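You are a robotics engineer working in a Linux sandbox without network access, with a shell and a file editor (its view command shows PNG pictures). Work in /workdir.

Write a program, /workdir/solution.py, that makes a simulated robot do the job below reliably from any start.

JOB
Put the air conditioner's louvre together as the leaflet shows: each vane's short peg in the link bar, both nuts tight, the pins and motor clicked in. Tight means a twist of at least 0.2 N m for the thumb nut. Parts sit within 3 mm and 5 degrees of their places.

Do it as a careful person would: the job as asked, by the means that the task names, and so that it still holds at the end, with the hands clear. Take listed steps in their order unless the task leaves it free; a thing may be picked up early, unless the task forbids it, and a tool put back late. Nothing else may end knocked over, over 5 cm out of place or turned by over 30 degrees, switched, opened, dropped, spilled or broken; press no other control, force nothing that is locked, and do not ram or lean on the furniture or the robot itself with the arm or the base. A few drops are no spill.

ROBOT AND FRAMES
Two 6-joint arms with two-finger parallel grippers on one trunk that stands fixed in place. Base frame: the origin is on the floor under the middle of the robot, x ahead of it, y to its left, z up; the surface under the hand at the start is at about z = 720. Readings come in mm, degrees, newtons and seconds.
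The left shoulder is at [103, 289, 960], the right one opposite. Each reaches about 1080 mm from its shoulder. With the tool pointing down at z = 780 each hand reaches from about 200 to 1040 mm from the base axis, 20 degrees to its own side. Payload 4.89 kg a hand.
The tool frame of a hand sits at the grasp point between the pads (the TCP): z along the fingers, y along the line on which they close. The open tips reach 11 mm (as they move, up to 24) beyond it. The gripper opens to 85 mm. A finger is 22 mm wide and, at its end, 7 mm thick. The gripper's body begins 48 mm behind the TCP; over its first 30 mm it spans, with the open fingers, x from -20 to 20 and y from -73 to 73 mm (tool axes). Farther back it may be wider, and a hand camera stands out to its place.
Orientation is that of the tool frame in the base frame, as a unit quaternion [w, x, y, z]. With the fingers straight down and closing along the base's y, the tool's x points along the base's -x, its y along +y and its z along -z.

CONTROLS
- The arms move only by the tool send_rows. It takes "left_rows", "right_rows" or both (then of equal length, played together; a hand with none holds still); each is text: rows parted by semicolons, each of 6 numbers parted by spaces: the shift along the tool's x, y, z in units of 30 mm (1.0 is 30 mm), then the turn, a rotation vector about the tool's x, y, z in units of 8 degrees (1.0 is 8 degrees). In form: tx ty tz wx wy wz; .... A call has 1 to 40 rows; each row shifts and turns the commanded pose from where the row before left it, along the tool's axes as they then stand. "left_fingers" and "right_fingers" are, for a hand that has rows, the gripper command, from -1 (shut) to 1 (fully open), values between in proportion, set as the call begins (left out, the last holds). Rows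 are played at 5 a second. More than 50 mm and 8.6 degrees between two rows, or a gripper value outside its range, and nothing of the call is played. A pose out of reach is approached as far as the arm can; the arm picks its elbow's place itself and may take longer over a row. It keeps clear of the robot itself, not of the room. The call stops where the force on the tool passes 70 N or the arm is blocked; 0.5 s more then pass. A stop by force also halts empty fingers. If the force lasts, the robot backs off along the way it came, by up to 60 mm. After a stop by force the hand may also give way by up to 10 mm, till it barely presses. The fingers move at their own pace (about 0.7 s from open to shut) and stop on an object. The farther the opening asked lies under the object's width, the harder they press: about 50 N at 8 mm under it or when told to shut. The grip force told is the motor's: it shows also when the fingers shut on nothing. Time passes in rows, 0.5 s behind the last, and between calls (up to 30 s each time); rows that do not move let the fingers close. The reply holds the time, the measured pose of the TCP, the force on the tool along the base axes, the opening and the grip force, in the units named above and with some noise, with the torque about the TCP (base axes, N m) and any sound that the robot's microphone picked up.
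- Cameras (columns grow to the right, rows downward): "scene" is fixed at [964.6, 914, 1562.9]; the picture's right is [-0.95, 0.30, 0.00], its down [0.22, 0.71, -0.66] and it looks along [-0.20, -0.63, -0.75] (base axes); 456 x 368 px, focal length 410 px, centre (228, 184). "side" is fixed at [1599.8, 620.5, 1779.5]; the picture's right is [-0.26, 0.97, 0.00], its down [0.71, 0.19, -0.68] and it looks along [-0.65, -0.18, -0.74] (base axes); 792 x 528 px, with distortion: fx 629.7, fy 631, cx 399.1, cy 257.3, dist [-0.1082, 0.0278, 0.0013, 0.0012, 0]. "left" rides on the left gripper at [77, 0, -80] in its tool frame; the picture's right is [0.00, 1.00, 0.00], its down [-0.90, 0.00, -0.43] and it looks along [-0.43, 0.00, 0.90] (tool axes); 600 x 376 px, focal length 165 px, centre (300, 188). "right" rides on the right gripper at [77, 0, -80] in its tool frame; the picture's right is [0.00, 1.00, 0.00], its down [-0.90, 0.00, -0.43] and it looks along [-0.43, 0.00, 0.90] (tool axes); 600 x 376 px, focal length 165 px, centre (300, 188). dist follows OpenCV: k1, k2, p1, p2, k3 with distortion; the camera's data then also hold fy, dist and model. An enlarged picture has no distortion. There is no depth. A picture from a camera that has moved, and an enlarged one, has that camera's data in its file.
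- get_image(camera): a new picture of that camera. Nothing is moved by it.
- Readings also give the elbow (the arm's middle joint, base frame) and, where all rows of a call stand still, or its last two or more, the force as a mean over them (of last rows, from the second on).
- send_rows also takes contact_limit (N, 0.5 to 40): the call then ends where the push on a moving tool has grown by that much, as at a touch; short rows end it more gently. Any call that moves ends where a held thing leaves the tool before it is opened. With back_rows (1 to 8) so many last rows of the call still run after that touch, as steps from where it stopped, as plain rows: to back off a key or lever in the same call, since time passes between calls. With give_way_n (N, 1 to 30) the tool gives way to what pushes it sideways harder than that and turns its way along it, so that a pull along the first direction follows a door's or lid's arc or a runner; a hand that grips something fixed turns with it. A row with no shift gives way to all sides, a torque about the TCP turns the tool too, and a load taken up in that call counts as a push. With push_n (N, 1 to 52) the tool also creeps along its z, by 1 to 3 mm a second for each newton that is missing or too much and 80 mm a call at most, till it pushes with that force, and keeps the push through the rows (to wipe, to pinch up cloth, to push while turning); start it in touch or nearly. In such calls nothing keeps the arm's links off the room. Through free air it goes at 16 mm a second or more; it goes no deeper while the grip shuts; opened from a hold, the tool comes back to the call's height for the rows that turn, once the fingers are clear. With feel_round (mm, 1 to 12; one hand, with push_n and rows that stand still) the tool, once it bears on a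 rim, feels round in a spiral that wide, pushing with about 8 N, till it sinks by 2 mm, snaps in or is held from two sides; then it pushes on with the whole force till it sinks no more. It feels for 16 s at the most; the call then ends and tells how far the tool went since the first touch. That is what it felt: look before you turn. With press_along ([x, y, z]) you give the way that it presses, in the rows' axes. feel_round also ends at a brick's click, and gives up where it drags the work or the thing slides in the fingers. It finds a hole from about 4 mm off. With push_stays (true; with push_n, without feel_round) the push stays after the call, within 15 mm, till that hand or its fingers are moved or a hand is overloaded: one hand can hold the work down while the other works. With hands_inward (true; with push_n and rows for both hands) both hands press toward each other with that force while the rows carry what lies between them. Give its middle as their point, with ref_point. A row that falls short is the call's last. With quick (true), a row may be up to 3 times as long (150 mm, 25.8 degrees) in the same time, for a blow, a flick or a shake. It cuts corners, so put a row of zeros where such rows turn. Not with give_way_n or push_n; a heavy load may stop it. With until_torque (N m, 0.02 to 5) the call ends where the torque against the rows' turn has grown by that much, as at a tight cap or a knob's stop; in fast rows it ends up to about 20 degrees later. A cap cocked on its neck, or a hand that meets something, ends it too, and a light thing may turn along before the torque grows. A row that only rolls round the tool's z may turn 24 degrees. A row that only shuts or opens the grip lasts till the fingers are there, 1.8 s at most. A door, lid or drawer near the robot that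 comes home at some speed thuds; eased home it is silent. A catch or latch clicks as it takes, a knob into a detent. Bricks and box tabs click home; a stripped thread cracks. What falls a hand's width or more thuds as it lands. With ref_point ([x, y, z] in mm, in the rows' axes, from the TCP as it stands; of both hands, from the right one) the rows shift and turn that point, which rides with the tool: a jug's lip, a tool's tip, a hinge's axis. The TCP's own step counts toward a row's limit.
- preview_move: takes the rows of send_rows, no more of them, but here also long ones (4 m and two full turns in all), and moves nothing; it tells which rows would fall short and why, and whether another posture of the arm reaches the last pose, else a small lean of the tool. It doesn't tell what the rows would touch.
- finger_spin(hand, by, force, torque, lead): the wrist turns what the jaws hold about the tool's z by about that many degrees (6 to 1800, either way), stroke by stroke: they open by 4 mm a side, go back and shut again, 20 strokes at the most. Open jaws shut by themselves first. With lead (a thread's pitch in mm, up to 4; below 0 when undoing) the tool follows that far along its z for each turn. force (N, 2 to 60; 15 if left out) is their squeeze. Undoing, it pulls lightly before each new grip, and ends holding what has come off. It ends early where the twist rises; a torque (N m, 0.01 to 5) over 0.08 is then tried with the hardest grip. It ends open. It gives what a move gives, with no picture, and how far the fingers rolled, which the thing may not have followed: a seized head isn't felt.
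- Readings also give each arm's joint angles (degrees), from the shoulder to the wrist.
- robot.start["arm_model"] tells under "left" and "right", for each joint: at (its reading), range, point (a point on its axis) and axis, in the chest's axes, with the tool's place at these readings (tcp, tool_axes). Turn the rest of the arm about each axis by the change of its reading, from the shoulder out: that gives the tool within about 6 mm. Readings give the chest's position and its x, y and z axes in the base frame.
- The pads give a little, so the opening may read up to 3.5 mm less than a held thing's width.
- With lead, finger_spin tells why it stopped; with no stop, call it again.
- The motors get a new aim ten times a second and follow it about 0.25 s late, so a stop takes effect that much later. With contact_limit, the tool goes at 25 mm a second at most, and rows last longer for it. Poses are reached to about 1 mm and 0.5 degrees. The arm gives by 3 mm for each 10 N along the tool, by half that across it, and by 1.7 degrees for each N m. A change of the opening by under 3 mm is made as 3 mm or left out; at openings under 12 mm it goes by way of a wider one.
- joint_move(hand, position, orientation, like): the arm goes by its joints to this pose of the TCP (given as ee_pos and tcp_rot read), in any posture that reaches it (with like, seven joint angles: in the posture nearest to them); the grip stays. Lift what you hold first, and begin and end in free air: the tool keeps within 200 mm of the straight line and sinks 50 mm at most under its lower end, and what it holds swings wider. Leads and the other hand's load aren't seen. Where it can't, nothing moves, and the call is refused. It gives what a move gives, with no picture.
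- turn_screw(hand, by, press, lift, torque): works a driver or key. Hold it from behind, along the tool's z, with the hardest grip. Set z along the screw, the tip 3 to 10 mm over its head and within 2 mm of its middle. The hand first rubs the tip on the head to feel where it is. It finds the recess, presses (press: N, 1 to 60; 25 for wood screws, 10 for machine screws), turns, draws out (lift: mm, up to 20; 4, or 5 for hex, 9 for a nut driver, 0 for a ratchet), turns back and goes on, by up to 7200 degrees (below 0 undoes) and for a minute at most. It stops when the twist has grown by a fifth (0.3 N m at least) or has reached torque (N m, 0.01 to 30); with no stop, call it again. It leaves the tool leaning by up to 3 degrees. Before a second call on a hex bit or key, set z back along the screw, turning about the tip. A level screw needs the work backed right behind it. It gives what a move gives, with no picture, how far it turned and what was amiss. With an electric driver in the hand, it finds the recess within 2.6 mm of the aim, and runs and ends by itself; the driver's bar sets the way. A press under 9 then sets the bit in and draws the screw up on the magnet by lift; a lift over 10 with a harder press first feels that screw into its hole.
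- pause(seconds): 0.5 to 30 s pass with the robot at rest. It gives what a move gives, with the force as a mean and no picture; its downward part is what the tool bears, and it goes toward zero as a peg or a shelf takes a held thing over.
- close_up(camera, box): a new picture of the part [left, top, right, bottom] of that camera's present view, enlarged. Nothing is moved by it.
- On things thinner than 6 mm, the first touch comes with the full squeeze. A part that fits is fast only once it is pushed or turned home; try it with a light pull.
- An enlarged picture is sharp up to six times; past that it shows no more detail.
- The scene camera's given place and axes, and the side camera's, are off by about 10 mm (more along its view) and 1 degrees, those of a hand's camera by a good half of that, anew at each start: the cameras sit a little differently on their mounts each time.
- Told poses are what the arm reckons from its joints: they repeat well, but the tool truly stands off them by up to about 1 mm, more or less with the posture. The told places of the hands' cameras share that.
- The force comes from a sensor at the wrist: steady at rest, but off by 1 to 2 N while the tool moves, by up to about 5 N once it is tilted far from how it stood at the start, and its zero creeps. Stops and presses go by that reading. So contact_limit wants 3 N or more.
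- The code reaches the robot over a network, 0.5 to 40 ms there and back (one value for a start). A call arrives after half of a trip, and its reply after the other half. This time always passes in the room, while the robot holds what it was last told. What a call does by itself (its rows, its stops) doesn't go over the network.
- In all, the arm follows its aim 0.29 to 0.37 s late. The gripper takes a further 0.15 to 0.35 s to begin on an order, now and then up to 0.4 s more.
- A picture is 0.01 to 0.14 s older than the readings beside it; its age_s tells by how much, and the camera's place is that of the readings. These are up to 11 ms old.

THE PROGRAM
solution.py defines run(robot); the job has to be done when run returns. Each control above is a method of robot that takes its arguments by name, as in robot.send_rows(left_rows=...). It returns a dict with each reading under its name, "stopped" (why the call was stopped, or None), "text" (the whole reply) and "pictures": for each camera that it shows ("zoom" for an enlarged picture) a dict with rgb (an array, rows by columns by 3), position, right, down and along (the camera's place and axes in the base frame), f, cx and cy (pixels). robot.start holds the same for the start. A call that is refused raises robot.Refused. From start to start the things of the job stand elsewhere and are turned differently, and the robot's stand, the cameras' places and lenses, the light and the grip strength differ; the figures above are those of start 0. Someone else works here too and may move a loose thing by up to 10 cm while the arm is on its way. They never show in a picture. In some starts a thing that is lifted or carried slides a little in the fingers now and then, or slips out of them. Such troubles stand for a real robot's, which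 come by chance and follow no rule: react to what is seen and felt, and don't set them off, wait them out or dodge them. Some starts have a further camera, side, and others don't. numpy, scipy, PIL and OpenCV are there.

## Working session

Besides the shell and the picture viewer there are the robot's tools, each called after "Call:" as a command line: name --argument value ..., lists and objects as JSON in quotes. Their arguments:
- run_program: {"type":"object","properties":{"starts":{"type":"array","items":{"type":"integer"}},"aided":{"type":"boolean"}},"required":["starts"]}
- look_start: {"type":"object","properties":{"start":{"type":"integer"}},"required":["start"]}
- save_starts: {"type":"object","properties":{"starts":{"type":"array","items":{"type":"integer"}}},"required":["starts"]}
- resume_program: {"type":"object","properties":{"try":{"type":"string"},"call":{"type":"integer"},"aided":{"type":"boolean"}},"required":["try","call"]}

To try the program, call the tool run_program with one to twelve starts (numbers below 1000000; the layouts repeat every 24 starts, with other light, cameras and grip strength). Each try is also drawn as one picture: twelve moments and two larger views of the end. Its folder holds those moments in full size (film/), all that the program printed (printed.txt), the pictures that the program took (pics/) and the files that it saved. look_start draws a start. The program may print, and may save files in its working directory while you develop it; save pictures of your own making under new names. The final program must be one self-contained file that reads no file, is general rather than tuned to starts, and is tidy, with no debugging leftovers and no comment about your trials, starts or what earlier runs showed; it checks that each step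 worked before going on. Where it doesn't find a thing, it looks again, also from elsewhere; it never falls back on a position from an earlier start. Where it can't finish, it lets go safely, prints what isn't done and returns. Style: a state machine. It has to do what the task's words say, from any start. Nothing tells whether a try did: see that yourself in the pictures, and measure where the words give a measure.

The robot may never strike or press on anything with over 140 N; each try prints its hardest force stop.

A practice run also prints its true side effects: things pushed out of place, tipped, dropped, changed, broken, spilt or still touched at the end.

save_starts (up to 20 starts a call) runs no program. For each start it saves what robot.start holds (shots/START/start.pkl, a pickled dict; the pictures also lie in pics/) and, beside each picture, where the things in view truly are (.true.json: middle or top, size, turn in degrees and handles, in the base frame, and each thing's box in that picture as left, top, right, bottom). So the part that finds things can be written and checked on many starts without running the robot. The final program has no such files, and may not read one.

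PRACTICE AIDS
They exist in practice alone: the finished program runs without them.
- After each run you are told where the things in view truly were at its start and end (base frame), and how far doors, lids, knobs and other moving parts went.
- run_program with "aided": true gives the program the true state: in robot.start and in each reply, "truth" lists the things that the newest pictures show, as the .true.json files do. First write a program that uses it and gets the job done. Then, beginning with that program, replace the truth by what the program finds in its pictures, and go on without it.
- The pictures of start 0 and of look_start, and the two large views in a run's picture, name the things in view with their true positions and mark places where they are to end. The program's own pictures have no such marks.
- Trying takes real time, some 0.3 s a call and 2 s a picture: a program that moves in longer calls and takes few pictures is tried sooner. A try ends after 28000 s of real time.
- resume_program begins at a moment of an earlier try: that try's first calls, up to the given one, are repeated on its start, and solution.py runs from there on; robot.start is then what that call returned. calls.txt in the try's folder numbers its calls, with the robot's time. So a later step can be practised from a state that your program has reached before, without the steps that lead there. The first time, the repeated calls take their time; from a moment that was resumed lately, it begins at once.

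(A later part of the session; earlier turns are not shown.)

```bash
cd /workdir; cat src/25_models.py src/55_cell.py
```

```text
# ---------------------------------------------------------------- the parts

HOLES = 34.0 * np.arange(-3, 4)     # along the frame, from left to right as seen from its front
STUDS = (-137.0, 137.0)
BASE_HEIGHT, POST_HEIGHT, STUD_TOP, RAIL_THICKNESS = 24.0, 124.0, 146.0, 10.0
CHANNEL, CHANNEL_DEPTH, POST_WIDTH = 18.0, 8.0, 34.8
BLADE = (-14.6, 24.1)               # the vane's edges, from its axis toward the short peg
SHANK = 18.8
TRAY_LENGTH, TRAY_WIDTH = 330.0, 249.0


def frame_shape():
    """Origin in the middle hole of the base; y points to the channel at the back."""
    frame = Shape(grain=12)
    base = np.array([[-150, -42, -BASE_HEIGHT], [150, 42, 0]])
    frame.block(*base, 10, bottom=False, solid=False)
    for end, axis, wall in ((1, 0, -116), (0, 0, 116), (1, 1, CHANNEL - 7), (0, 1, CHANNEL + 7), (1, 2, -CHANNEL_DEPTH)):
        piece = base.copy()
        piece[end, axis] = wall
        frame.solid(*piece)
    for x in HOLES:
        frame.ring([x, 0, 0], 3.65, 1, 12, hole=True)
    for side in (-1, 1):
        y, x = CHANNEL + 7 * side, STUDS[1] * side
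        frame.line([-116, y, 0], [116, y, 0], EZ, EZ, 8, -side * EY)
        frame.line([116 * side, CHANNEL - 7, 0], [116 * side, CHANNEL + 7, 0], EZ, EZ, 2.5, -side * EX)
        frame.block([x - 8.8, -POST_WIDTH / 2, 0], [x + 8.8, POST_WIDTH / 2, POST_HEIGHT - 0.5], 8, bottom=False)
        frame.lathe([(POST_HEIGHT, 2.95), (STUD_TOP - 1, 2.95)], 2, (x, 0))
        frame.ring([x, 0, STUD_TOP], 2.0, 1, 8)
    return frame


def link_shape():
    """Origin in the middle hole of the top face."""
    link = Shape()
    link.block([-113, -6, -6], [113, 6, 0], 4)
    for x in HOLES:
        link.ring([x, 0, 0], 3.3, 1, 12, hole=True)
    for x in (-17, 17):
        link.block([x - 3.8, -5.8, 0], [x + 3.8, 5.8, 17.5], 3, bottom=False)
    return link


def rail_shape():
    """Origin under the middle hole."""
    rail = Shape(grain=10)
    rail.block([-148, -17, 0], [148, 17, RAIL_THICKNESS], 6)
    for x in (*HOLES, *STUDS):
        rail.ring([x, 0, RAIL_THICKNESS], 3.7 if x in STUDS else 3.16, 1, 16, hole=True)
    return rail


def vane_shape():
    """Origin under the lower hub; y points to the short peg."""
    vane = Shape(grain=10)
    vane.lathe([(-16, 2.0), (-13.7, 3.4), (0, 3.4)], 1.5)
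    vane.lathe([(0, 7.45), (4.1, 7.45)], 1.5)
    vane.lathe([(4.1, 7.45), (11.7, 3.2)], 2.5)
    vane.lathe([(103.2, 3.6), (109.3, 7.45)], 2.5)
    vane.lathe([(109.3, 7.45), (122, 7.45)], 1.5)
    vane.lathe([(-7, 1.1), (-4.9, 2.45), (1.8, 2.45)], 1.2, (0, CHANNEL))
    vane.ring([0, 0, -16], 2.0, -1, 6)
    vane.ring([0, 0, 0], 7.45, -1, 16)
    vane.ring([0, 0, 122], 7.45, 1, 20)
    vane.solid([-0.3, BLADE[0], 1.8], [0.3, BLADE[1], 111])
    vane.solid([-1.8, BLADE[0] + 7, 4], [1.8, BLADE[1] - 7, 109])
    for y in BLADE:
        vane.line([0, y, 1.8], [0, y, 111], EX, -EX, 5)
        vane.line([0, y, 111], [0, 8 * np.sign(y), 111], EX, -EX, 1.5)
    vane.line([0, BLADE[0], 1.8], [0, -8, 1.8], EX, -EX, 1.5)
    vane.line([0, 8, 1.8], [0, 15, 1.8], EX, -EX, 1.5)
    return vane


def pin_shape(radius, height, rounding, disc=0):
    """A pin, or the motor with the dark disc on its back. Origin under the head."""
    pin = Shape(grain=3)
    pin.lathe([(-SHANK, 1.15), (2.4 - SHANK, 2.88), (0, 2.88)], 1.2)
    pin.lathe([(0, radius), (height - rounding, radius)], 1.2, solid=False)
    pin.rod(0, height, radius)
    pin.ring([0, 0, -SHANK], 1.15, -1, 6)
    pin.ring([0, 0, 2.4 - SHANK], 2.88, -1, 14, rounding=0.05)
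    pin.ring([0, 0, 0], radius, -1, 32)
    pin.ring([0, 0, height], radius, 1, 32, rounding=rounding)
    if disc:
        pin.ring([0, 0, height], disc, 1, 16, hole=True)
    return pin


def nut_shape():
    """Origin under the boss."""
    nut = Shape(grain=3)
    nut.lathe([(0, 7.9), (8, 7.9)], 1.2)
    nut.lathe([(8, 13.7), (20, 13.7)], 1.2)
    for z, radius, up in ((0, 7.9, -1), (8, 13.4, -1), (20, 13.4, 1)):
        nut.ring([0, 0, z], radius, up, 32)
    nut.ring([0, 0, 0], 3.3, -1, 10, hole=True)
    nut.ring([0, 0, 20], 3.1, 1, 10, hole=True)
    return nut


def tray_shape(sockets, radius, height, rests=()):
    """Origin on the table under the middle."""
    tray, half = Shape(grain=20), np.array([TRAY_LENGTH, TRAY_WIDTH, 0]) / 2
    tray.solid(-half, half + 4 * EZ)
    for side, (across, along) in itertools.product((-1, 1), ((EX, EY), (EY, EX))):
        middle, run = half * across * side, half * along
        ends = np.array([middle - run + 1.3 * side * across, middle + run - 3 * side * across + 10 * EZ])
        tray.solid(ends.min(0), ends.max(0))
        for inset in (0, 3):
            top = middle + 10 * EZ - inset * side * across
            tray.line(top - run + 20 * along, top + run - 20 * along, EZ, EZ, 14)
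    for x, y in sockets:
        tray.lathe([(4, radius), (height, radius)], 10, (x, y))
        tray.ring([x, y, height], radius, 1, 8)
        tray.ring([x, y, height], radius * 0.46, 1, 8, hole=True)
    for x in rests:
        tray.block([x - 2, 2, 4], [x + 2, 116, 16], 30, bottom=False)
    return tray


def rod_shape(low, high, radius):
    rod = Shape()
    rod.rod(low, high, radius)
    return rod


class Way:
    """A way for a thing to lie: its rotation, and the turn about the vertical after which it looks alike.

    The paint, a range of warmth (red against blue) and one of brightness, covers the patch or else all of it."""

    def __init__(self, rotation, period, paint, patch=None):
        self.rotation, self.period, self.paint, self.patch = rotation, period, paint, patch


class Kind:
    """What things of one kind have in common.

    The wobble lists the rolls, pitches and yaws by which a thing may be off one of its ways to lie.
    The lookalikes are poses, from the true one, for which a thing is easily taken."""

    def __init__(self, name, shape, ways, wobble, lookalikes=(), loose=True):
        self.name, self.shape, self.ways, self.lookalikes, self.loose = name, shape, ways, lookalikes, loose
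        self.wobble = grid(*wobble)


class Thing:
    """A thing on the table, and how well the pictures bore its pose out."""

    def __init__(self, kind, pose, support=1.0):
        self.kind, self.pose, self.support = kind, pose, support

    middle = property(lambda self: self.pose(self.kind.shape.bounds[0]))
    body = property(lambda self: (self.kind.shape, self.pose))


def tilted(tilts, paint, patch=None):
    return [Way(turn(EY, tilt), 360 if tilt % 180 else 1, paint, patch) for tilt in tilts]


BLUE, ORANGE, GOLD = ((-1, -0.17), (0, 255)), ((0.42, 1), (0, 255)), ((0.36, 1), (0, 255))
WHITE, GREY = ((-0.15, 0.15), (125, 255)), ((-0.15, 0.16), (0, 255))
SLATE, BLACK = ((-0.16, 0.13), (0, 105)), ((-0.16, 0.13), (0, 66))

YAWING = ([0], [0], np.arange(-6, 6.1, 1.0))
ROCKING, PITCHING = ([0], (-4, 0, 4), (-1, 1)), ([0], (-15, 0, 15), [0])


def aliases(shifts, turns=(0,)):
    return [Pose([x, y, 0], turn(EZ, yaw)) for x, y in shifts for yaw in turns if x or y or yaw]


PIN_SOCKETS = [*grid((-24, 31, 86), (-33.5, -86.3)), (-74, -58.4)]
VANE_SOCKETS, SOCKET_WIDTH = [*grid([56.3], (-82, -27.3, 27.3, 82)), *grid([-43.3], (-54.7, 0, 54.7))], 17.4

PARTS_TRAY = Kind("parts tray", tray_shape(PIN_SOCKETS, 7.45, 24, (-74.5, 74.5)), [Way(np.eye(3), 360, GREY)],
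                  YAWING, aliases(grid((-55, 0, 55), (-52.8, 0, 52.8)), (0, 180)), False)
VANE_TRAY = Kind("vane tray", tray_shape(VANE_SOCKETS, SOCKET_WIDTH / 2, 21), [Way(np.eye(3), 360, GREY)],
                 YAWING, aliases(grid([0], (-54.7, 0, 54.7)), (0, 180)), False)
LINK = Kind("link bar", link_shape(), [Way(np.eye(3), 180, ORANGE), Way(turn(EX, 90), 360, ORANGE)],
            ROCKING, aliases(grid(HOLES, [0])))
VANE = Kind("vane", vane_shape(), tilted((90, -90), SLATE), ((-15, 0, 15), (-8, 0, 8), [0]))
RAIL = Kind("top rail", rail_shape(), [Way(np.eye(3), 180, WHITE)], ROCKING, aliases(grid(HOLES, [0])))
NUT = Kind("thumb nut", nut_shape(), tilted((0, 45, 90, 135, 180), BLACK), PITCHING)
PIN = Kind("pin", pin_shape(6.9, 11.9, 2.4), tilted((0, 60, 90, 120, 180), BLUE), PITCHING)
MOTOR = Kind("motor", pin_shape(13.95, 19.2, 2.0, 5.0), tilted((0,), BLACK, rod_shape(17, 19, 5))
             + tilted((60, 90, 120, 180), GOLD, rod_shape(-SHANK, 0, 3)), PITCHING)
PARTS, ROUND = (LINK, VANE, RAIL, NUT, PIN, MOTOR), (NUT, PIN, MOTOR)

RAIL_TOP = POST_HEIGHT + RAIL_THICKNESS
LEAFLET = [(LINK, Pose([0, CHANNEL, -2])),          # the parts in their order, and their places in the frame
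           *((VANE, Pose([x, 0, 0])) for x in HOLES),
           (RAIL, Pose([0, 0, POST_HEIGHT])),
           *((NUT, Pose([x, 0, RAIL_TOP])) for x in STUDS),
           *((PIN, Pose([x, 0, RAIL_TOP])) for x in HOLES if x),
           (MOTOR, Pose([0, 0, RAIL_TOP]))]


@functools.lru_cache(None)
def frame_after(steps):
    """The frame with the parts of so many steps in it. The link and the vanes have play, so their edges are left out."""
    shape = frame_shape()
    for kind, place in LEAFLET[:steps]:
        shape.include(kind.shape, place.p, outlined=kind not in (LINK, VANE))
    return Kind("frame", shape, [Way(np.eye(3), 360, WHITE, frame_shape())], YAWING,
                aliases(grid(HOLES, [0]), (0, 180)), False)


# ---------------------------------------------------------------- the work place

RASTER = ((420, -280), (720, -260), (420, 60), (720, 100), (990, 200), (1000, 560), (720, 470), (440, 420))
PARKED = np.array([-28.0, -19.0, 127.0, 108.0, 90.0])
FURNITURE = Shape(grain=500)
FURNITURE.solid([0, -1500, TABLE - 100], [2000, 1500, TABLE])
FURNITURE.solid([540, -1500, 1410], [2000, 1500, 1500])
BACKGROUND = Shape(grain=100)       # the room that is left to the leaflet, behind the trays
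for depth, height in ((60, 110), (110, 200), (160, 270)):
    BACKGROUND.solid([depth, -420, 0], [600, 420, height])


def is_over(tray, place, margin=0.0):
    return np.all(np.abs(tray.pose.local(place)[:2]) < np.array([TRAY_LENGTH, TRAY_WIDTH]) / 2 + margin)


def remeasure(thing, views):
    """Renews the pose of a thing that stands on the table, if the views show enough of it."""
    pose, quality = fit(*thing.body, views, FINE, ON_TABLE)
    if quality > DOUBTFUL and sum(len(view.outline(thing.kind.shape, pose)[0]) for view in views) > 40:
        thing.pose = pose


class Cell:
    """The two arms, and what they know of the things on the table."""

    def __init__(self, robot):
        readings = dict(robot.start)
        self.arms = Arm(robot, "left", readings), Arm(robot, "right", readings)
        self.frame, self.trays = None, []
        self.is_frame_lost = False
        self.parts = []             # the loose parts on the table
        self.steps_done = 0
        self.shifts = {}            # how far the robot has slid the frame and the vane tray, by their names
        self.surroundings = [(FURNITURE, Pose())]
        self.surveys = 0
        self.tried = []             # poses of the tool that have not worked

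    def other(self, arm):
        return self.arms[arm is self.arms[0]]

    def nearest_arm(self, place):
        return min(self.arms, key=lambda arm: np.linalg.norm(place - arm.base))

    def all_of(self, kind):
        return [part for part in self.parts if part.kind is kind]

    def missing(self, kind):
        """How many parts of that kind have to be lying on the table."""
        return [step[0] for step in LEAFLET[self.steps_done:]].count(kind) - [arm.load for arm in self.arms].count(kind)

    def screens(self):
        return [self.frame.body] if self.frame else []

    def bodies(self, without=None):
        things = [thing for thing in (self.frame, *self.trays, *self.parts) if thing and thing is not without]
        return [thing.body for thing in things] + self.surroundings

    def assembly(self):
        """The bare frame and each of the parts in it, as bodies of their own."""
        return [(frame_after(0).shape, self.frame.pose),
                *((kind.shape, self.frame.pose @ place) for kind, place in LEAFLET[:self.steps_done])]

    def displaced(self):
        """The things that the robot has slid far from their places, the latest first."""
        things = {thing.kind.name: thing for thing in (self.frame, *self.trays) if thing}
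        return [things[name] for name in reversed(self.shifts) if np.linalg.norm(self.shifts[name]) > 25]

    def is_near_tray(self, part, margin):
        return any(is_over(tray, part.middle, margin) for tray in self.trays)

    def tick_off(self):
        self.steps_done += 1
        self.frame.kind = frame_after(self.steps_done)

    def tries_near(self, tool):
        """How many failed tries were much like this pose of the tool; one from another side counts for a third."""
        return sum(1 if angle_between(tool.z, other.z) < 10 and abs(tool.y @ other.y) > 0.95 else 1 / 3
                   for other in self.tried if np.linalg.norm(tool.p - other.p) < 20)

    # moving

    def clearance(self, arm, joints, alone=False):
        balls = arm.balls(joints)
        gap = gap_to_shapes(balls, self.bodies())
        other = self.other(arm)
        return gap if alone else min(gap, gap_between(balls, other.balls(other.joints)))

    def go(self, arm, joints, width=None):
        way = route(arm, joints, functools.partial(self.clearance, arm))
        if way is None:
            raise Setback(f"the {arm.name} arm has no clear way")
        stopped = arm.follow(way, 1 if way else 4, width=width)
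        if stopped or arm.pose.gap_to(arm.posture(joints)[0])[0] > 8:
            raise Setback(f"the {arm.name} arm did not arrive: {stopped or 'it fell short'}")

    def park(self, arm):
        if np.abs(arm.joints[:5] - PARKED).max() > 3:
            self.go(arm, np.r_[PARKED, np.clip(arm.joints[5], -160, 160)])

    def travel(self, arm, pose, width=None):
        """Takes the tool to that pose, after getting an empty other hand out of the way."""
        joints = arm.solve(pose)
        if joints is None:
            raise Setback(f"the {arm.name} arm does not reach")
        if self.other(arm).load is None:
            self.park(self.other(arm))
        self.go(arm, joints, width)

    # looking

    def vantage(self, arm, target, distance, earlier=None, side=EZ):
        """A tool pose from which the camera sees the target: from that side, or 30 degrees off an earlier view."""
        options = []
        for lean, camera_bearing in itertools.product((-25, -12, 0, 12, 25, 38), range(self.surveys * 7 % 20, 360, 20)):
            pose = viewpoint(target, camera_bearing, distance, lean, 16)
            joints, eye = arm.solve(pose), pose(CAMERA_MOUNT.p)
            if joints is not None:
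                cost = angle_between(eye - target, side)
                if earlier:
                    cost = 0.3 * cost + abs(angle_between(eye - target, earlier.camera.p - target) - 30)
                cost += 30 * any(shape.hides(at.local(eye), at.local(target[None] + 30 * EZ), 12)[0]
                                 for shape, at in self.screens())
                options.append((cost + 0.06 * np.abs(joints - arm.joints).max(), joints, pose))
        for _, joints, pose in sorted(options, key=lambda option: option[0]):
            if self.clearance(arm, joints, alone=True) > ROOM:
                return pose
        raise Setback("there is no place to look from")

    def view_of(self, arm, target, radius, distance, earlier=None, side=EZ):
        self.travel(arm, self.vantage(arm, target, distance, earlier, side))
        camera = arm.pose @ arm.mount
        return arm.look_at(target + radius * np.array([camera.y, -camera.y]), self.screens())

    def pair_of_views(self, target, radius, distance):
        arm = self.nearest_arm(target)
        first = self.view_of(arm, target, radius, distance)
        return [first, self.view_of(arm, target, radius, distance, first)]

    def find_frame(self):
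        """Looks for the frame round the place where it was."""
        self.surveys += 1
        views = self.pair_of_views(self.frame.middle, 240, 400)
        for view in views:
            view.screens[1:] = []
        frame = shoved(self.frame, views)
        if frame.support < DOUBTFUL:
            raise Setback("the frame is not in sight")
        self.frame, self.is_frame_lost = frame, False

    def survey(self):
        """Looks over the whole table, each time from other places."""
        side = -1 if self.surveys % 3 == 2 and not self.frame else 1
        places = [np.array([x, side * y, PLAN_LEVEL]) + 45 * heading(140 * self.surveys) * min(self.surveys, 1)
                  for x, y in RASTER]
        self.surveys += 1
        self.take_stock([self.view_of(self.nearest_arm(place), place, 225, 400) for place in places], [720, 130 * side])

    def take_stock(self, views, middle, size=(1000, 1250)):
        """Finds the frame, the trays and the loose parts in views of the whole table."""
        for view in views:
            view.screens[1:] = []
        kinds = frame_after(self.steps_done), PARTS_TRAY, VANE_TRAY
        found = guesses(dict.fromkeys(kinds[bool(self.frame):], 5), plan_view(views, middle, size, 2.5), views)
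        if self.frame:
            found += [shoved(self.frame, views), *(refit(tray.kind, tray.pose, views) for tray in self.trays)]
        surest = {thing.kind: thing for thing in reversed(distinct(found, views))}
        if len(surest) < len(kinds):
            raise Setback("the frame and its two trays are not all in sight")
        self.frame, *self.trays = (surest[kind] for kind in kinds)
        self.is_frame_lost, self.surroundings[1:] = False, [(BACKGROUND, self.far_side())]
        for view in views:
            view.screens[1:] = self.screens()
        kinds = {kind: 4 * self.missing(kind) + 4 for kind in PARTS if self.missing(kind)}
        found = guesses(kinds, plan_view(views, middle, size, 1.5), views)
        self.note(distinct(found + [refit(part.kind, part.pose, views) for part in self.parts], views))

    def far_side(self):
        """A pose on the line behind the trays, with x pointing away from the robot."""
        trays = [tray.pose for tray in self.trays]
        middle = (trays[0].p + trays[1].p) / 2
        away = unit(sum(tray.x * np.sign(tray.x @ middle) for tray in trays))
        depth = max((tray.p - middle) @ away for tray in trays) + TRAY_LENGTH / 2
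        return Pose(middle + depth * away, axes_from(EZ, np.cross(EZ, away)))

    def note(self, parts):
        """Takes the surest of these as the parts on the table, no more of each kind than there are."""
        parts = [part for part in parts if gap_to_shapes(np.r_[part.middle, 0][None], self.surroundings[1:]) > 0]
        self.parts = [part for kind in PARTS
                      for part in [part for part in parts if part.kind is kind][:self.missing(kind)]]

    def inspect(self, target, kind):
        """Looks closely from two sides for a part of that kind; gives those that are seen whole there."""
        radius = max(100, kind.shape.bounds[1] + 25)
        views = self.pair_of_views(target, radius, 170 + radius)

        def shown(thing):
            places = thing.pose(evenly(thing.kind.shape.balls[:, :3], 30))
            return min(view.shows(places, thing.body).mean() for view in views)

        for thing in (self.frame, *self.trays):
            remeasure(thing, views)
        kinds = {other: 2 * self.missing(other) + (8 if other is kind else 2) for other in PARTS if self.missing(other)}
        plans = [plan_view([view], target, [2.8 * radius] * 2, radius / 125) for view in views]
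        found = [part for plan in plans for part in guesses(kinds, plan, views)]
        found += [refit(part.kind, part.pose, views) for part in self.parts if shown(part) > 0.3]
        whole = [part for part in found if shown(part) > 0.7]
        for part in found:
            part.support *= 1 if part in whole else 0.7
        self.note(distinct(found + [part for part in self.parts if shown(part) <= 0.7], views))
        return [part for part in whole if part in self.all_of(kind)]

    def hiding_places(self, near):
        """Places from which all of the trays, the frame and the table round them are seen; the nearest first."""
        spots = [*(tray.pose(spot) for tray in self.trays for spot in grid((-125, 0, 125), (-85, 85), [0])),
                 *self.frame.pose(grid((-90, 90), (-60, 60), [0]))]
        return sorted((np.r_[spot[:2], PLAN_LEVEL] for spot in spots), key=lambda spot: np.linalg.norm(spot - near))
```

```bash
cd /workdir; cat dev/ed.py dev/x.py dev/lib2.py; cat dev/pv.py; cat l.sh
```

```text
class F:
    def __init__(s,p): s.p='/workdir/src/'+p+'.py'; s.s=open(s.p).read()
    def rep(s,a,b):
        assert a in s.s,a; s.s=s.s.replace(a,b); return s
    def between(s,a,b,new):
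        i=s.s.index(a); j=s.s.index(b,i) if b else len(s.s); s.s=s.s[:i]+new+s.s[j:]; return s
    def save(s): open(s.p,'w').write(s.s)
_run=run
def run(robot):
    global RESUME,STOP,PREP
    if robot.start['clock']>2000:
        RESUME='024_start114/states/1068.pkl'
        def PREP(j):
            c=j.cell; c.frame.pose=c.frame.pose.shifted(np.array([35,-4,0])); c.shifts={}
            for a in c.arms: a.asked=a.width
    else:
        RESUME='024_start104/states/303.pkl'
        def STOP(j,name):
            if j.cell.steps_done==8 and name=='plan':
                put_back(j.cell); return True
    _run(robot)

import pickle,time,os,sys
np.set_printoptions(precision=2,suppress=True,linewidth=170,legacy='1.25')
NFIT=[0]; T0=time.time(); NCALL=[0]; RESUME=None
LOG=open('log.txt','a',buffering=1)
def log(*a): print('[%d]'%NCALL[0],*a,file=LOG)
_print=print
def print(*a,**k):
    if 'file' in k: return _print(*a,**k)
    log('>>>',*a)
    if not str(a[0]).startswith('Done'): _print('[%d]'%NCALL[0],' '.join(map(str,a))[:150])
KINDS={k.name:k for k in (PARTS_TRAY,VANE_TRAY)+PARTS}; SHAPES={id(k.shape):k.name for k in KINDS.values()}
_call=Arm.call
def _logged(self,control,**k):
    r=_call(self,control,**k); NCALL[0]+=1
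    if control!='close_up':
        rows=k.get(self.name+'_rows',''); opts={a.split('_')[-1] if a.endswith('fingers') else a:round(b,2) if isinstance(b,float) else b for a,b in k.items() if not a.endswith('_rows')}
        log(self.name[0],control[:6],rows.count(';')+1,opts or '',self.pose.p,'w%.1f'%self.width,'F',self.read('ft_force'),'STOP '+str(r['stopped'])[11:95] if r.get('stopped') else '',
            ' | '.join(l for l in r['text'].split('\n') if not l.startswith(('left','right','chest','clock','stopped','stops so'))))
    return r
Arm.call=_logged
def overlay(views,bodies,text,name):
    ims=[]
    for v in views:
        im=(255*(v.rgb[:,:,::-1]/255.)**.7).astype(np.uint8)
        for shape,pose in bodies:
            for r in v.match(shape,pose,0.5):
                ok=r[8]>0.1 and abs(r[6])<0.35+0.8*r[7]
                cv2.circle(im,tuple(int(x) for x in np.round(v.project(r[:3])*8)),7,(0,255,0) if ok else (0,0,255),-1,cv2.LINE_AA,3)
        cv2.putText(im,text,(5,15),0,0.5,(0,255,255),1); ims.append(im)
    os.makedirs('fits',exist_ok=True)
    for i,im in enumerate(ims): cv2.imwrite('fits/%s%s.jpg'%(name,'abcdefgh'[i] if len(ims)>1 else ''),im)
def report(who,shape,start,views,anchor,pose,q):
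    a=anchor or start; tw=Pose().twist_to(a.inverse()@pose@start.inverse()@a); name='%04d'%NCALL[0]+'_'+who[:9]
    log('   fit',who,SHAPES.get(id(shape),'frame'),'q%.2f'%q,'d',tw[:3],np.degrees(tw[3:])); overlay(views,[(shape,pose)],'%s %.2f'%(name,q),name)
_fit,_track=fit,track
def fit(shape,start,views,reaches,slack,anchor=None):
    pose,q=_fit(shape,start,views,reaches,slack,anchor); who=sys._getframe(1).f_code.co_name
    if who in('pick_up','hand_over','remeasure') and len(views)==1: report(who,shape,start,views,anchor,pose,q)
    if who=='calibrate': log('calibrated %.2f'%q)
    return pose,q
def track(shape,start,view,slack,anchor,turns,shifts):
    pose,q=_track(shape,start,view,slack,anchor,turns,shifts); report(sys._getframe(1).f_code.co_name.replace('measure_',''),shape,start,[view],anchor,pose,q); return pose,q
def desc(k,g): return 'grip%d slant %d tips %s'%(GRIPS[k].index(g.grip),angle_between(g.pose.z,-EZ),np.round(g.tips,1))
def brief(T): return '; '.join('%s %d,%d,%d/%d q%d'%(t.kind.name.split()[-1],*t.middle,angle_between(t.pose.z,EZ),100*t.support) for t in T)
VIEWS=[]; _view_of,_survey,_inspect,_best_pick=Cell.view_of,Cell.survey,Cell.inspect,best_pick
def view_of(s,*a,**k): VIEWS.append(_view_of(s,*a,**k)); del VIEWS[:-8]; return VIEWS[-1]
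def keep(name,V): pickle.dump([dict(rgb=v.rgb,f=v.f,cx=v.centre[0]+.5,cy=v.centre[1]+.5,cam=(v.camera.p,v.camera.R),tool=(v.tool.p,v.tool.R),w=50) for v in V],open(name,'wb'))
def survey(s):
    try: _survey(s)
    finally: keep('survey_%d.pkl'%NCALL[0],VIEWS)
    log('survey frame',s.frame.pose.p,'%.1f'%bearing(s.frame.pose.x),brief([s.frame,*s.trays,*s.parts]))
def inspect(s,t,k):
    P=_inspect(s,t,k); log('inspected',t,brief(P)); n='%04d_inspect'%NCALL[0]; overlay(VIEWS[-2:],[p.body for p in s.parts],n,n); return P
def best_pick(c,T,target):
    t=time.process_time(); p=_best_pick(c,T,target)
    log('pick',*((p.arm.name,desc(p.thing.kind,p.grasp),'lean %d'%angle_between((p.thing.pose@p.grasp.pose).z,-EZ),'open',p.opening,'cost %.0f'%p.cost,p.thing.middle) if p else ['none']),'cpu %.1f'%(time.process_time()-t)); return p
Cell.view_of,Cell.survey,Cell.inspect=view_of,survey,inspect
def store(j,name):
    c=j.cell; T=lambda L:[(t.kind.name,t.pose.p,t.pose.R,t.support) for t in L if t]; os.makedirs('states',exist_ok=True)
    pickle.dump(dict(call=NCALL[0],state=name,frame=T([c.frame]),trays=T(c.trays),parts=T(c.parts),steps=c.steps_done,surveys=c.surveys,shift=c.shifts,tried=[(p.p,p.R) for p in c.tried],
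        job=dict(to_fit=j.to_fit,inserted=j.inserted,securings=j.securings,is_tight=j.is_tight,troubles=j.troubles,fumbles=j.fumbles,has_searched=j.has_searched,last_seen=j.last_seen),
        arms=[((a.mount.p,a.mount.R),a.load and (a.load.name,GRIPS[a.load].index(a.grasp.grip),a.grasp.pose.p,a.grasp.pose.R),a.asked) for a in c.arms]),open('states/%d.pkl'%NCALL[0],'wb'))
def restore(j,path):
    c=j.cell; d=pickle.load(open(path,'rb')); K={**KINDS,'frame':frame_after(d['steps'])}; T=lambda L:[Thing(K[a],Pose(p,R),s) for a,p,R,s in L]
    NCALL[0]=d['call']; c.frame=(T(d['frame'])+[None])[0]; c.trays=T(d['trays']); c.parts=T(d['parts']); c.steps_done=d['steps']; c.surveys=d['surveys']; c.shifts=d['shift'] if isinstance(d['shift'],dict) else {'frame':d['shift']}; c.tried=[Pose(*p) for p in d['tried']]
    if c.trays: c.surroundings[1:]=[(BACKGROUND,c.far_side())]
    j.__dict__.update(d['job'])
    for a,(m,l,w) in zip(c.arms,d['arms']):
        a.mount=Pose(*m); a.asked=w; a.is_calibrated=True
        if l: a.load=KINDS[l[0]]; a.grasp=Grasp(GRIPS[a.load][l[1]],Pose(l[2],l[3]))
    return d['state']
_measure_swings=measure_swings
def measure_swings(c):
    r=_measure_swings(c); print('swings',*('%.1f'%r[x] for x in HOLES)); return r
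class Halt(Exception): pass
STOP=lambda j,name: False
PREP=lambda j: None
def _wrap(name):
    f=getattr(Job,name)
    def g(s):
        if name=='calibrate' and RESUME and not NCALL[0]:
            st=restore(s,'/workdir/runs/'+RESUME); return PREP(s) or getattr(s,st)
        a=s.holder; log('==',name,'step',s.cell.steps_done,'t%.0f'%s.cell.arms[0].readings['clock'],*([a.name,desc(a.load,a.grasp)] if a else []))
        if name in('review','plan','carry','check','survey','recover'): store(s,name)
        if STOP(s,name): raise Halt()
        return f(s)
    setattr(Job,name,g)
for _n in [n for n,f in vars(Job).items() if callable(f) and n not in('run','__init__')]: _wrap(_n)
def run(robot):
    try: Job(robot).run()
    except Halt: pass
    except Exception as e:
        import traceback; tb=traceback.extract_tb(e.__traceback__); m=('CRASH',repr(e),' < '.join(f'{f.name}:{f.lineno}' for f in tb[::-1][:7])); _print(*m); log(*m)
    finally: log('wall %.0f cpu %.0f'%(time.time()-T0,time.process_time()))
# rebuild views and cells from a run's folder
exec(open('/workdir/dev/world.py').read())
KINDS={k.name:k for k in (PARTS_TRAY,VANE_TRAY)+PARTS}
def rundir(r): return glob.glob('/workdir/runs/'+r+'*')[0]
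def job_from(path,n=0):
    j=Job(Mock(n)); c=j.cell; d=pickle.load(open(path,'rb')); K={**KINDS,'frame':frame_after(d['steps'])}; T=lambda L:[Thing(K[a],Pose(p,R),s) for a,p,R,s in L]
    c.frame=(T(d['frame'])+[None])[0]; c.trays=T(d['trays']); c.parts=T(d['parts']); c.steps_done=d['steps']; c.surveys=d['surveys']; c.shifts=d['shift'] if isinstance(d['shift'],dict) else {'frame':d['shift']}; c.tried=[Pose(*p) for p in d['tried']]
    if c.trays: c.surroundings[1:]=[(BACKGROUND,c.far_side())]
    j.__dict__.update(d['job'])
    for a,(m,l,w) in zip(c.arms,d['arms']):
        a.mount=Pose(*m); a.asked=w; a.is_calibrated=True
        if l: a.load=KINDS[l[0]]; a.grasp=Grasp(GRIPS[a.load][l[1]],Pose(l[2],l[3]))
    return j
def pic(f,arm,w=50,screens=()):
    j=json.load(open(f[:-4]+'.json')); j['rgb']=cv2.imread(f)[:,:,::-1].copy()
    R=axes_from(np.array(j['along']),np.array(j['down']))@CAMERA_MOUNT.R.T; tool=Pose(np.array(j['position'])-R@CAMERA_MOUNT.p,R)
    return View(j,tool@arm.mount,tool,[(hand_shape(w),tool),*screens])
def show(T):
    for t in T: print('  ',t.kind.name,t.middle,'tilt %d'%angle_between(t.pose.z,EZ),'%.2f'%t.support)
def zooms(r):
    """call number -> picture file"""
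    calls=[int(l.split()[0]) for l in open(r+'/calls.txt') if 'close_up' in l]
    fs=sorted(glob.glob(r+'/pics/*_zoom.png'),key=lambda f:int(f.split('/')[-1].split('_')[0]))
    return dict(zip(calls[len(calls)-len(fs):],fs))
#!/bin/bash
# l.sh run [from to]: the log without plain moves
d=$(ls -d /workdir/runs/$1* | head -1); [ "$1" = - ] && d=$(ls -d /workdir/runs/* | tail -1)
awk -v a=${2:-0} -v b=${3:-99999} '{n=substr($1,2)+0} n>=a&&n<=b' $d/log.txt | grep -v "^\[[0-9]*\] [lr] send_r [0-9]*  \[[^a-z]*w[^a-z]*$" | grep -v "^\[[0-9]*\] [lr] send_r [0-9]* {'fingers': [-0-9.]*} \[[^a-z]*w[^a-z]*$" | sed "s/  */ /g; s/\[ /[/g; s/(left hand): //; s/(right hand): //; s/the force on the tool changed by as much as.*asked/touch/; s/'contact_limit'/cl/" | cut -c1-${W:-260}
```

```bash
cd /workdir; cat src/60_plans.py src/50_planning.py
```

```text
# ---------------------------------------------------------------- choosing grasps

CLEAR_OF_FRAME = {LINK: 160, VANE: 160, RAIL: 45, NUT: 35, PIN: 45, MOTOR: 45}       # heights over a part's place


def seats(arm, kind, grasp, target):
    """The poses, all alike to the target, in which this arm can fit the part with this grasp."""
    if not is_for_fitting(kind, grasp):
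        return []
    spins = [0] if kind is VANE else np.array([0, 180]) + (90 - bearing(grasp.pose.y)) * (kind in ROUND)
    poses = [target @ Pose(R=turn(EZ, spin)) for spin in spins]
    return [pose for pose in poses if arm.reaches(pose @ grasp.pose, CLEAR_OF_FRAME[kind] * EZ)]


def fitting_grasps(arm, kind, target):
    return [grasp for grasp in standard_grasps(kind) if seats(arm, kind, grasp, target)]


class Pick:
    """How a thing is to be picked up."""

    def __init__(self, thing, arm, grasp, opening, cost):
        self.thing, self.arm, self.grasp, self.opening, self.cost = thing, arm, grasp, opening, cost


def is_covered(cell, thing):
    balls = placed(thing.kind.shape.balls, thing.pose)
    others = [other.body for other in cell.parts if other is not thing]
    return any(gap_to_shapes(balls + [0, 0, rise, 0], others, 1) < -0.5 for rise in (6, 9, 12, 15, 18, 24))


def room_for_fingers(tool, width, bodies):
    """What the lack of room between the bodies costs, and the opening with which the fingers get in best."""
    options = [(np.inf, 0)]
    for margin in MARGINS:
        opening = round(width + 2 * margin)
        balls = placed(np.vstack([hand_balls(opening), hand_balls(round(width))]), tool)
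        below = gap_to_shapes(balls, bodies, 2)
        if below > 0.5:
            beside = gap_to_shapes(balls + [0, 0, 2.5, 0], bodies, 3)
            options.append((4 * (3 - beside) + 2 * (2 - below) + 20 / margin - 3, opening))
    return min(options)


def roomiest(thing, arm, grasps, bodies):
    """The best pick by one of these grasps, which all have the same direction; None if none has room."""
    best = None
    for grasp in grasps:
        if best and grasp.cost >= best.cost:
            break
        lack, opening = room_for_fingers(thing.pose @ grasp.pose, grasp.width, bodies)
        if grasp.cost + lack < (best.cost if best else np.inf):
            best = Pick(thing, arm, grasp, opening, grasp.cost + lack)
    return best


def has_way_in(arm, tool, opening, bodies):
    """Whether the arm can go straight to this pose of the tool, along the fingers."""
    return (arm.reaches(tool, -BACK_OFF * tool.z) and gap_to_shapes(arm.posture(arm.solve(tool))[1], bodies, 20) > 15
            and all(gap_to_shapes(placed(hand_balls(opening), tool.shifted(-back * tool.z)), bodies, 1) > 0.5
                    for back in (8, 16, 30, BACK_OFF)))


def best_pick(cell, things, target):
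    """The surest way to pick up one of these things for that target, or with no target just to move it.

    Gives None if there is no way."""
    kind, options = things[0].kind, []
    lasts = {arm: fitting_grasps(arm, kind, target) if target else [] for arm in cell.arms}
    for thing in things:
        burden = 25 * is_covered(cell, thing) + 60 * max(0.85 - thing.support, 0)
        for grasps, flip, arm in itertools.product(pick_grasps(thing, cell.bodies(thing)), (False, True), cell.arms):
            grasps = [grasp.flipped() for grasp in grasps] if flip else grasps
            tool = thing.pose @ grasps[0].pose
            tries = cell.tries_near(tool)
            if tries < 2 and arm.reaches(tool, -BACK_OFF * tool.z):
                ready = not target or seats(arm, kind, grasps[0], target)
                for passes in [0] if ready else [n for n, fitter in ((1, cell.other(arm)), (2, arm)) if lasts[fitter]]:
                    cost = burden + 7 * passes + 15 * tries + 0.02 * np.linalg.norm(tool.p - arm.base)
                    options.append((cost + grasps[0].cost, cost, thing, arm, grasps, passes))
    picks = []
    for least, cost, thing, arm, grasps, passes in sorted(options, key=lambda option: option[0]):
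        if picks and (least >= min(pick.cost for pick in picks) or len(picks) > 9):
            break
        bodies, fitter = cell.bodies(without=thing), cell.other(arm) if passes == 1 else arm
        pick = roomiest(thing, arm, grasps, bodies)
        if (pick and has_way_in(arm, thing.pose @ pick.grasp.pose, pick.opening, bodies)
                and (not passes or any(next_grasps(kind, pick.grasp, passes, lasts[fitter])))):
            pick.cost += cost
            picks.append(pick)
    return min(picks, key=lambda pick: pick.cost, default=None)


def station(cell, giver, taking):
    """The pose, low over a tray, at which the giver can hand its load to the other hand; None if there is none."""
    grasps = {giver: giver.grasp, cell.other(giver): taking}
    left, right = (grasps[arm].pose for arm in cell.arms)
    axes = axes_from(left.z - right.z, left.z + right.z + 0.2 * left.x)
    middle, bodies = (left.p + right.p) / 2, cell.bodies()
    tray = cell.trays[0].pose.p
    inward = unit(np.array([600, 0, TABLE]) - tray)
    options = grid((0, 70, 140, 240, -70), (0, -70, 70), (90, 120, 150, 190, 240), (0, -20, 20, -40, 40),
                   (0, -20, 20), range(-180, 180, 30))
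    for along, aside, height, swing, slope, roll in options[np.argsort(np.abs(options) @ [.15, .3, .3, .25, .3, .1])]:
        rotation = axes_from(turn(heading(swing), slope) @ heading(swing - 90), -EZ) @ turn(EZ, roll) @ axes.T
        pose = Pose(tray + along * inward + aside * np.cross(EZ, inward) + height * EZ - rotation @ middle, rotation)
        groups = []
        for arm, grasp in grasps.items():
            tool = pose @ grasp.pose
            if not arm.reaches(tool, -BACK_OFF * tool.z):
                break
            balls = arm.balls(arm.solve(tool))
            if height_over_table(balls) < 55 or gap_to_shapes(balls, bodies, 30) < ROOM:
                break
            groups.append((balls, arm.posture(arm.solve(tool))[1]))
        else:
            if min(gap_between(groups[0][0], groups[1][1]), gap_between(groups[0][1], groups[1][0])) > 30:
                return pose
    return None


def next_pass(cell, giver, target):
    """The grasp by which the other hand takes the load on its way to the target, and the load's pose meanwhile.

    Gives None if the load cannot be passed on as it is held."""
    for passes, fitter in ((1, cell.other(giver)), (2, giver)):
        lasts = fitting_grasps(fitter, giver.load, target)
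        for taking in itertools.islice(next_grasps(giver.load, giver.grasp, passes, lasts), 4):
            pose = station(cell, giver, taking)
            if pose:
                return taking, pose
    return None


# ---------------------------------------------------------------- making room

EASY_REACH = 800.0          # from an arm's base, level
VERTICAL_REACH = 900.0      # as far as the tool gets with the fingers straight down
OVERHANG = 105.0            # how far a tray may be slid along or across itself and is still safe on the table
PINCH_OPENING = 16          # the opening with which the fingers go in between the vanes
STRADDLE = 10               # the opening with which the fingertips ride on a thing


def crowding(kind, pose, bodies, margin=16):
    """The share of the floor under and round a lying thing that the bodies take up."""
    balls = placed(evenly(kind.shape.balls, 16), pose)
    ring = np.array([heading(angle)[:2] for angle in range(0, 360, 45)])
    spots = np.vstack([balls[:, :2], *((ball[:2] + ring * (ball[3] + margin * share)) for ball in balls for share in (0.4, 1))])
    layers = [np.column_stack([spots, np.tile([TABLE + height, radius], (len(spots), 1))]) for height, radius in ((8, 3), (18, 6))]
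    return np.mean(gaps_to_shapes(np.vstack(layers), bodies, 1) < 0)


def remoteness(cell, place, reach=EASY_REACH):
    return max(np.linalg.norm((place - cell.nearest_arm(place).base)[:2]) - reach, 0)


def in_the_way(cell, kind, target):
    """The loose parts that lie where a part of that kind has to go in."""
    bodies = [(kind.shape, target.shifted(rise * EZ)) for rise in (0, 15, 30)]
    return [part for part in cell.parts if gap_to_shapes(placed(part.kind.shape.balls, part.pose), bodies, 10) < 8]


def resting_place(cell, arm):
    """The tool's pose for laying its load down as flat as can be, on a free part of a tray."""
    kind, held, bodies = arm.load, arm.grasp.pose.inverse(), cell.bodies()
    stances = []
    for pitch in range(-40, 41, 10):
        tool = pointing_down([0, 0, 0], 0) @ Pose(R=turn(EY, pitch))
        load = placed(kind.shape.balls, tool @ held)
        bottom = height_over_table(np.vstack([load, placed(hand_balls(round(arm.width)), tool)])) + TABLE
        stances.append((load[:, 2].mean() - bottom + abs(pitch) / 20, tool.shifted(-np.r_[load[:, :2].mean(0), bottom])))
    stance = min(stances, key=lambda entry: entry[0])[1]
    spots = [tray.pose(spot) for tray in cell.trays for spot in grid(range(-125, 126, 25), range(-90, 91, 30), [5])]
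    options = []
    for spot, yaw in itertools.product(spots, range(0, 360, 30)):
        tool = Pose(spot, turn(EZ, yaw)) @ stance
        if arm.reaches(tool, BACK_OFF * EZ):
            cost = 1000 * crowding(kind, tool @ held, bodies) + remoteness(cell, spot) + 50 * cell.tries_near(tool)
            options.append((cost + 0.05 * np.linalg.norm(tool.p - arm.pose.p), tool))
    for _, tool in sorted(options, key=lambda option: option[0]):
        if gap_to_shapes(arm.balls(arm.solve(tool), round(arm.width) + 10) + [0, 0, 3, 0], bodies, 3) > 2:
            return tool
    raise Setback(f"there is no room to put the {kind.name} down")


def riding_poses(cell, thing):
    """Arms and poses of their tools at which the fingertips just touch the top of the thing."""
    grip = GRIPS[thing.kind][0]
    if thing.kind in ROUND:
        spots = [thing.pose((grip.low + grip.high) / 2 * EZ)]
    else:
        spots = [thing.middle + along * thing.pose.R[:, 2 * (thing.kind is VANE)] for along in (0, -35, 35)]
    for lean, spot, arm in itertools.product((0, 15, 30, 42), spots, cell.arms):
        outward = bearing(spot - arm.base)
        for facing in (outward, outward + 180) if lean else bearing(thing.pose.z) + np.array([0, 180]):
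            tool = Pose(R=turn(heading(outward - 90), lean)) @ pointing_down([0, 0, 0], facing)
            tips = placed(finger_ends(STRADDLE), tool)
            lowest = tips[tips[:, 2] < tips[:, 2].min() + 1, :3].mean(0)
            for height in np.arange(30, -10, -1.0):
                pose = tool.shifted(spot + height * EZ - lowest)
                if gap_to_shapes(placed(hand_balls(STRADDLE), pose), [thing.body], 1) < 0.3:
                    yield from [(arm, pose, lean)] if arm.reaches(pose, BACK_OFF * EZ) else []
                    break


def best_drag(cell, thing):
    """How the fingertips can best drag a thing that no hand gets hold of: the arm, the tool's pose and the shift."""
    bodies, balls = cell.bodies(without=thing), placed(thing.kind.shape.balls, thing.pose) + [0, 0, 2, 0]
    needed = min(gap_to_shapes(balls, bodies, 1), 0) - 0.7
    step, moves = 2.5 if thing.kind in ROUND else 10.0, []
    for direction in map(heading, range(0, 360, 15)):
        for shift in np.outer(np.arange(1, 9) * step, direction):
            if gap_to_shapes(balls + [*shift, 0], bodies, 1) < needed:
                break
            off_trays = min(np.abs(tray.pose.local(thing.middle + shift)[:2] * [1 / TRAY_LENGTH, 1 / TRAY_WIDTH]).max()
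                            for tray in cell.trays) - 0.5
            moves.append((200 * crowding(thing.kind, thing.pose.shifted(shift), bodies, 12) + 150 * max(off_trays, 0)
                          + 0.5 * remoteness(cell, thing.middle + shift) + 0.05 * np.linalg.norm(shift), shift))
    options = [(cost + 0.3 * lean + 40 * cell.tries_near(pose.shifted(shift)), arm, pose, shift)
               for arm, pose, lean in riding_poses(cell, thing) for cost, shift in moves if np.linalg.norm(shift) > 2.5 * step]
    for _, arm, pose, shift in sorted(options, key=lambda option: option[0]):
        if arm.reaches(pose.shifted(shift), BACK_OFF * EZ) and all(
                gap_to_shapes(placed(hand_balls(STRADDLE), pose.shifted(share * shift)), bodies, 2) > 1
                for share in np.linspace(0, 1, 5)):
            return arm, pose, shift
    return None


def is_within_reach(cell, frame):
    """Whether all the parts that are left could be fitted if the frame had this pose."""
    return all(any(seats(arm, kind, grasp, (frame @ place).shifted(12 * unit((frame.p - arm.base) * [1, 1, 0])))
                   for arm in cell.arms for grasp in standard_grasps(kind)) for kind, place in LEAFLET[cell.steps_done:])


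def frame_shift(cell):
    """The shortest shift that brings the frame within reach, past the other things if that can be."""
    frame, options = cell.frame.pose, []
    balls, bodies = placed(frame_after(0).shape.balls, frame) + [0, 0, 2, -1], cell.bodies(without=cell.frame)
    for swing in (0, -15, 15, -30, 30, -45, 45):
        direction, hits = heading(bearing(cell.nearest_arm(frame.p).base - frame.p) + swing), 0
        for distance in range(10, 150, 10):
            hits += gap_to_shapes(balls + [*(distance * direction), 0], bodies, 1) < 0
            if is_within_reach(cell, frame.shifted((distance - 10) * direction)):
                options.append((distance + 50 * hits, distance * direction))
                break
    if not options:
        raise Setback("the frame is out of reach")
    return min(options, key=lambda option: option[0])[1]


def tray_shift(cell, part):
    """The shift of the vane tray that brings a remote part on it as near as need be or can be; None if none helps."""
    tray, options = cell.trays[1], []
    balls = placed(tray.kind.shape.balls, tray.pose)
    others = [cell.frame, cell.trays[0], *(other for other in cell.parts if not is_over(tray, other.middle))]
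    bodies, slid = [other.body for other in others], cell.shifts.get(tray.kind.name, 0)
    needed = min(gap_to_shapes(balls, bodies) - 2, 10)
    for swing in (0, -15, 15, -30, 30, -45, 45):
        direction = heading(bearing(cell.nearest_arm(part.middle).base - part.middle) + swing)
        for shift in np.outer(range(10, 160, 10), direction):
            if gap_to_shapes(balls + [*shift, 0], bodies) < needed or np.abs((slid + shift) @ tray.pose.R).max() > OVERHANG:
                break
            gain = remoteness(cell, part.middle, VERTICAL_REACH) - remoteness(cell, part.middle + shift, VERTICAL_REACH)
            if gain > 25 and is_over(tray, part.middle):
                options.append((gain - 0.1 * np.linalg.norm(shift), shift))
    return max(options, key=lambda option: option[0])[1] if options else None


def best_handle(cell, thing, shift):
    """The arm, the width and the tool's pose in the thing's frame for sliding the frame or the vane tray that far."""
    (width, grasps), bodies = handles(thing.kind), cell.bodies(without=thing)
    options = []
    for grasp, arm in itertools.product(grasps, cell.arms):
        tool = thing.pose @ grasp
        if all(arm.reaches(tool.shifted(by), 70 * EZ) for by in (0, shift)):
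            cost = np.linalg.norm(tool.p - arm.base) + 3 * angle_between(tool.z, -EZ) + 100 * cell.tries_near(tool)
            options.append((cost + 0.1 * abs(arm.solve(tool)[5]), arm, tool, grasp))
    for _, arm, tool, grasp in sorted(options, key=lambda option: option[0]):
        if gap_to_shapes(placed(hand_balls(round(width + 2 * MARGINS[0])), tool), bodies, 3) > 2:
            return arm, width, grasp
    raise Setback(f"no hand gets hold of the {thing.kind.name}")


def best_pinch(cell, place):
    """The arm and the tool's pose in the frame for pinching the blade of the vane at that place."""
    origin = cell.frame.pose(place.p)
    bodies = [(shape, pose) for shape, pose in cell.assembly() if shape is not VANE.shape or np.linalg.norm(pose.p - origin) > 1]
    bodies += cell.bodies(without=cell.frame)
    for pinch in blade_pinches():
        tool = cell.frame.pose @ place @ pinch
        for arm in sorted(cell.arms, key=lambda arm: np.linalg.norm(tool.p - arm.base)):
            if (has_way_in(arm, tool, PINCH_OPENING, bodies)
                    and gap_to_shapes(placed(hand_balls(PINCH_OPENING), tool), bodies, 2) > 1):
                return arm, place @ pinch
    raise Setback("no hand gets at the vane that has swung")


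# ---------------------------------------------------------------- ways through the room

ROOM = 25.0     # the gap that is kept on the way


def sweep(arm, start, end):
    """Joint angles from start to end, a row apart."""
    if np.abs(end - start).max() < 0.01:
        return []
    poses = [arm.posture(joints)[0] for joints in np.linspace(start, end, 7)]
    pace = max((np.array(a.gap_to(b)) / [ROW_SHIFT, ROW_TURN]).max() for a, b in zip(poses, poses[1:]))
    return list(np.linspace(start, end, int(6.2 * pace) + 2)[1:])


def detours(arm, joints):
    """Postures near this one: raised, or with the tool drawn back along the fingers."""
    pose = arm.posture(joints)[0]
    raised = [joints - angle * np.array([0, 1, 0, 1, 0, 0]) for angle in (0, 4, 9, 16, 26)]
    drawn_back = [arm.solve(pose.shifted(-back * pose.z)) for back in (70, 160)]
    return [stop for stop in raised + drawn_back if stop is not None and stop[3] > JOINT_RANGES[3, 0] - 5]


def shortest_way(arm, stops, is_clear):
    """Joint angles from the first of the stops to the second, by way of others where need be; or None."""
    lengths, legs = np.linalg.norm(stops[:, None] - stops, axis=2) + 1, {}
    while True:
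        before, path = dijkstra(lengths, indices=0, return_predecessors=True)[1], [1]
        if before[1] < 0:
            return None
        while path[0]:
            path.insert(0, before[path[0]])
        for a, b in zip(path, path[1:]):
            if (a, b) not in legs:
                legs[a, b] = sweep(arm, stops[a], stops[b])
                if not all(map(is_clear, reversed(legs[a, b]))):
                    lengths[a, b] = lengths[b, a] = 0
                    break
        else:
            return [joints for leg in zip(path, path[1:]) for joints in legs[leg]]


def route(arm, end, clearance):
    """Tool poses that lead to these joint angles, round what stands in the way; None if there is no way.

    Where the arm begins or ends close to something, the gap that is kept grows with the turn from there."""
    ends = np.array([arm.joints, end])
    gaps = np.array([clearance(joints) - 2 for joints in ends])
    stops = [*detours(arm, ends[0])[1:], *detours(arm, end)[1:], *detours(arm, ends.mean(0))]
    for growth in (1.0, 0.0):
        def is_clear(joints):
            return clearance(joints) >= min(ROOM, *(gaps + growth * np.abs(ends - joints).max(1)))

        way = shortest_way(arm, np.array([*ends, *filter(is_clear, stops)]), is_clear)
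        if way is not None:
            return [arm.posture(joints)[0] for joints in way]
    return None
```

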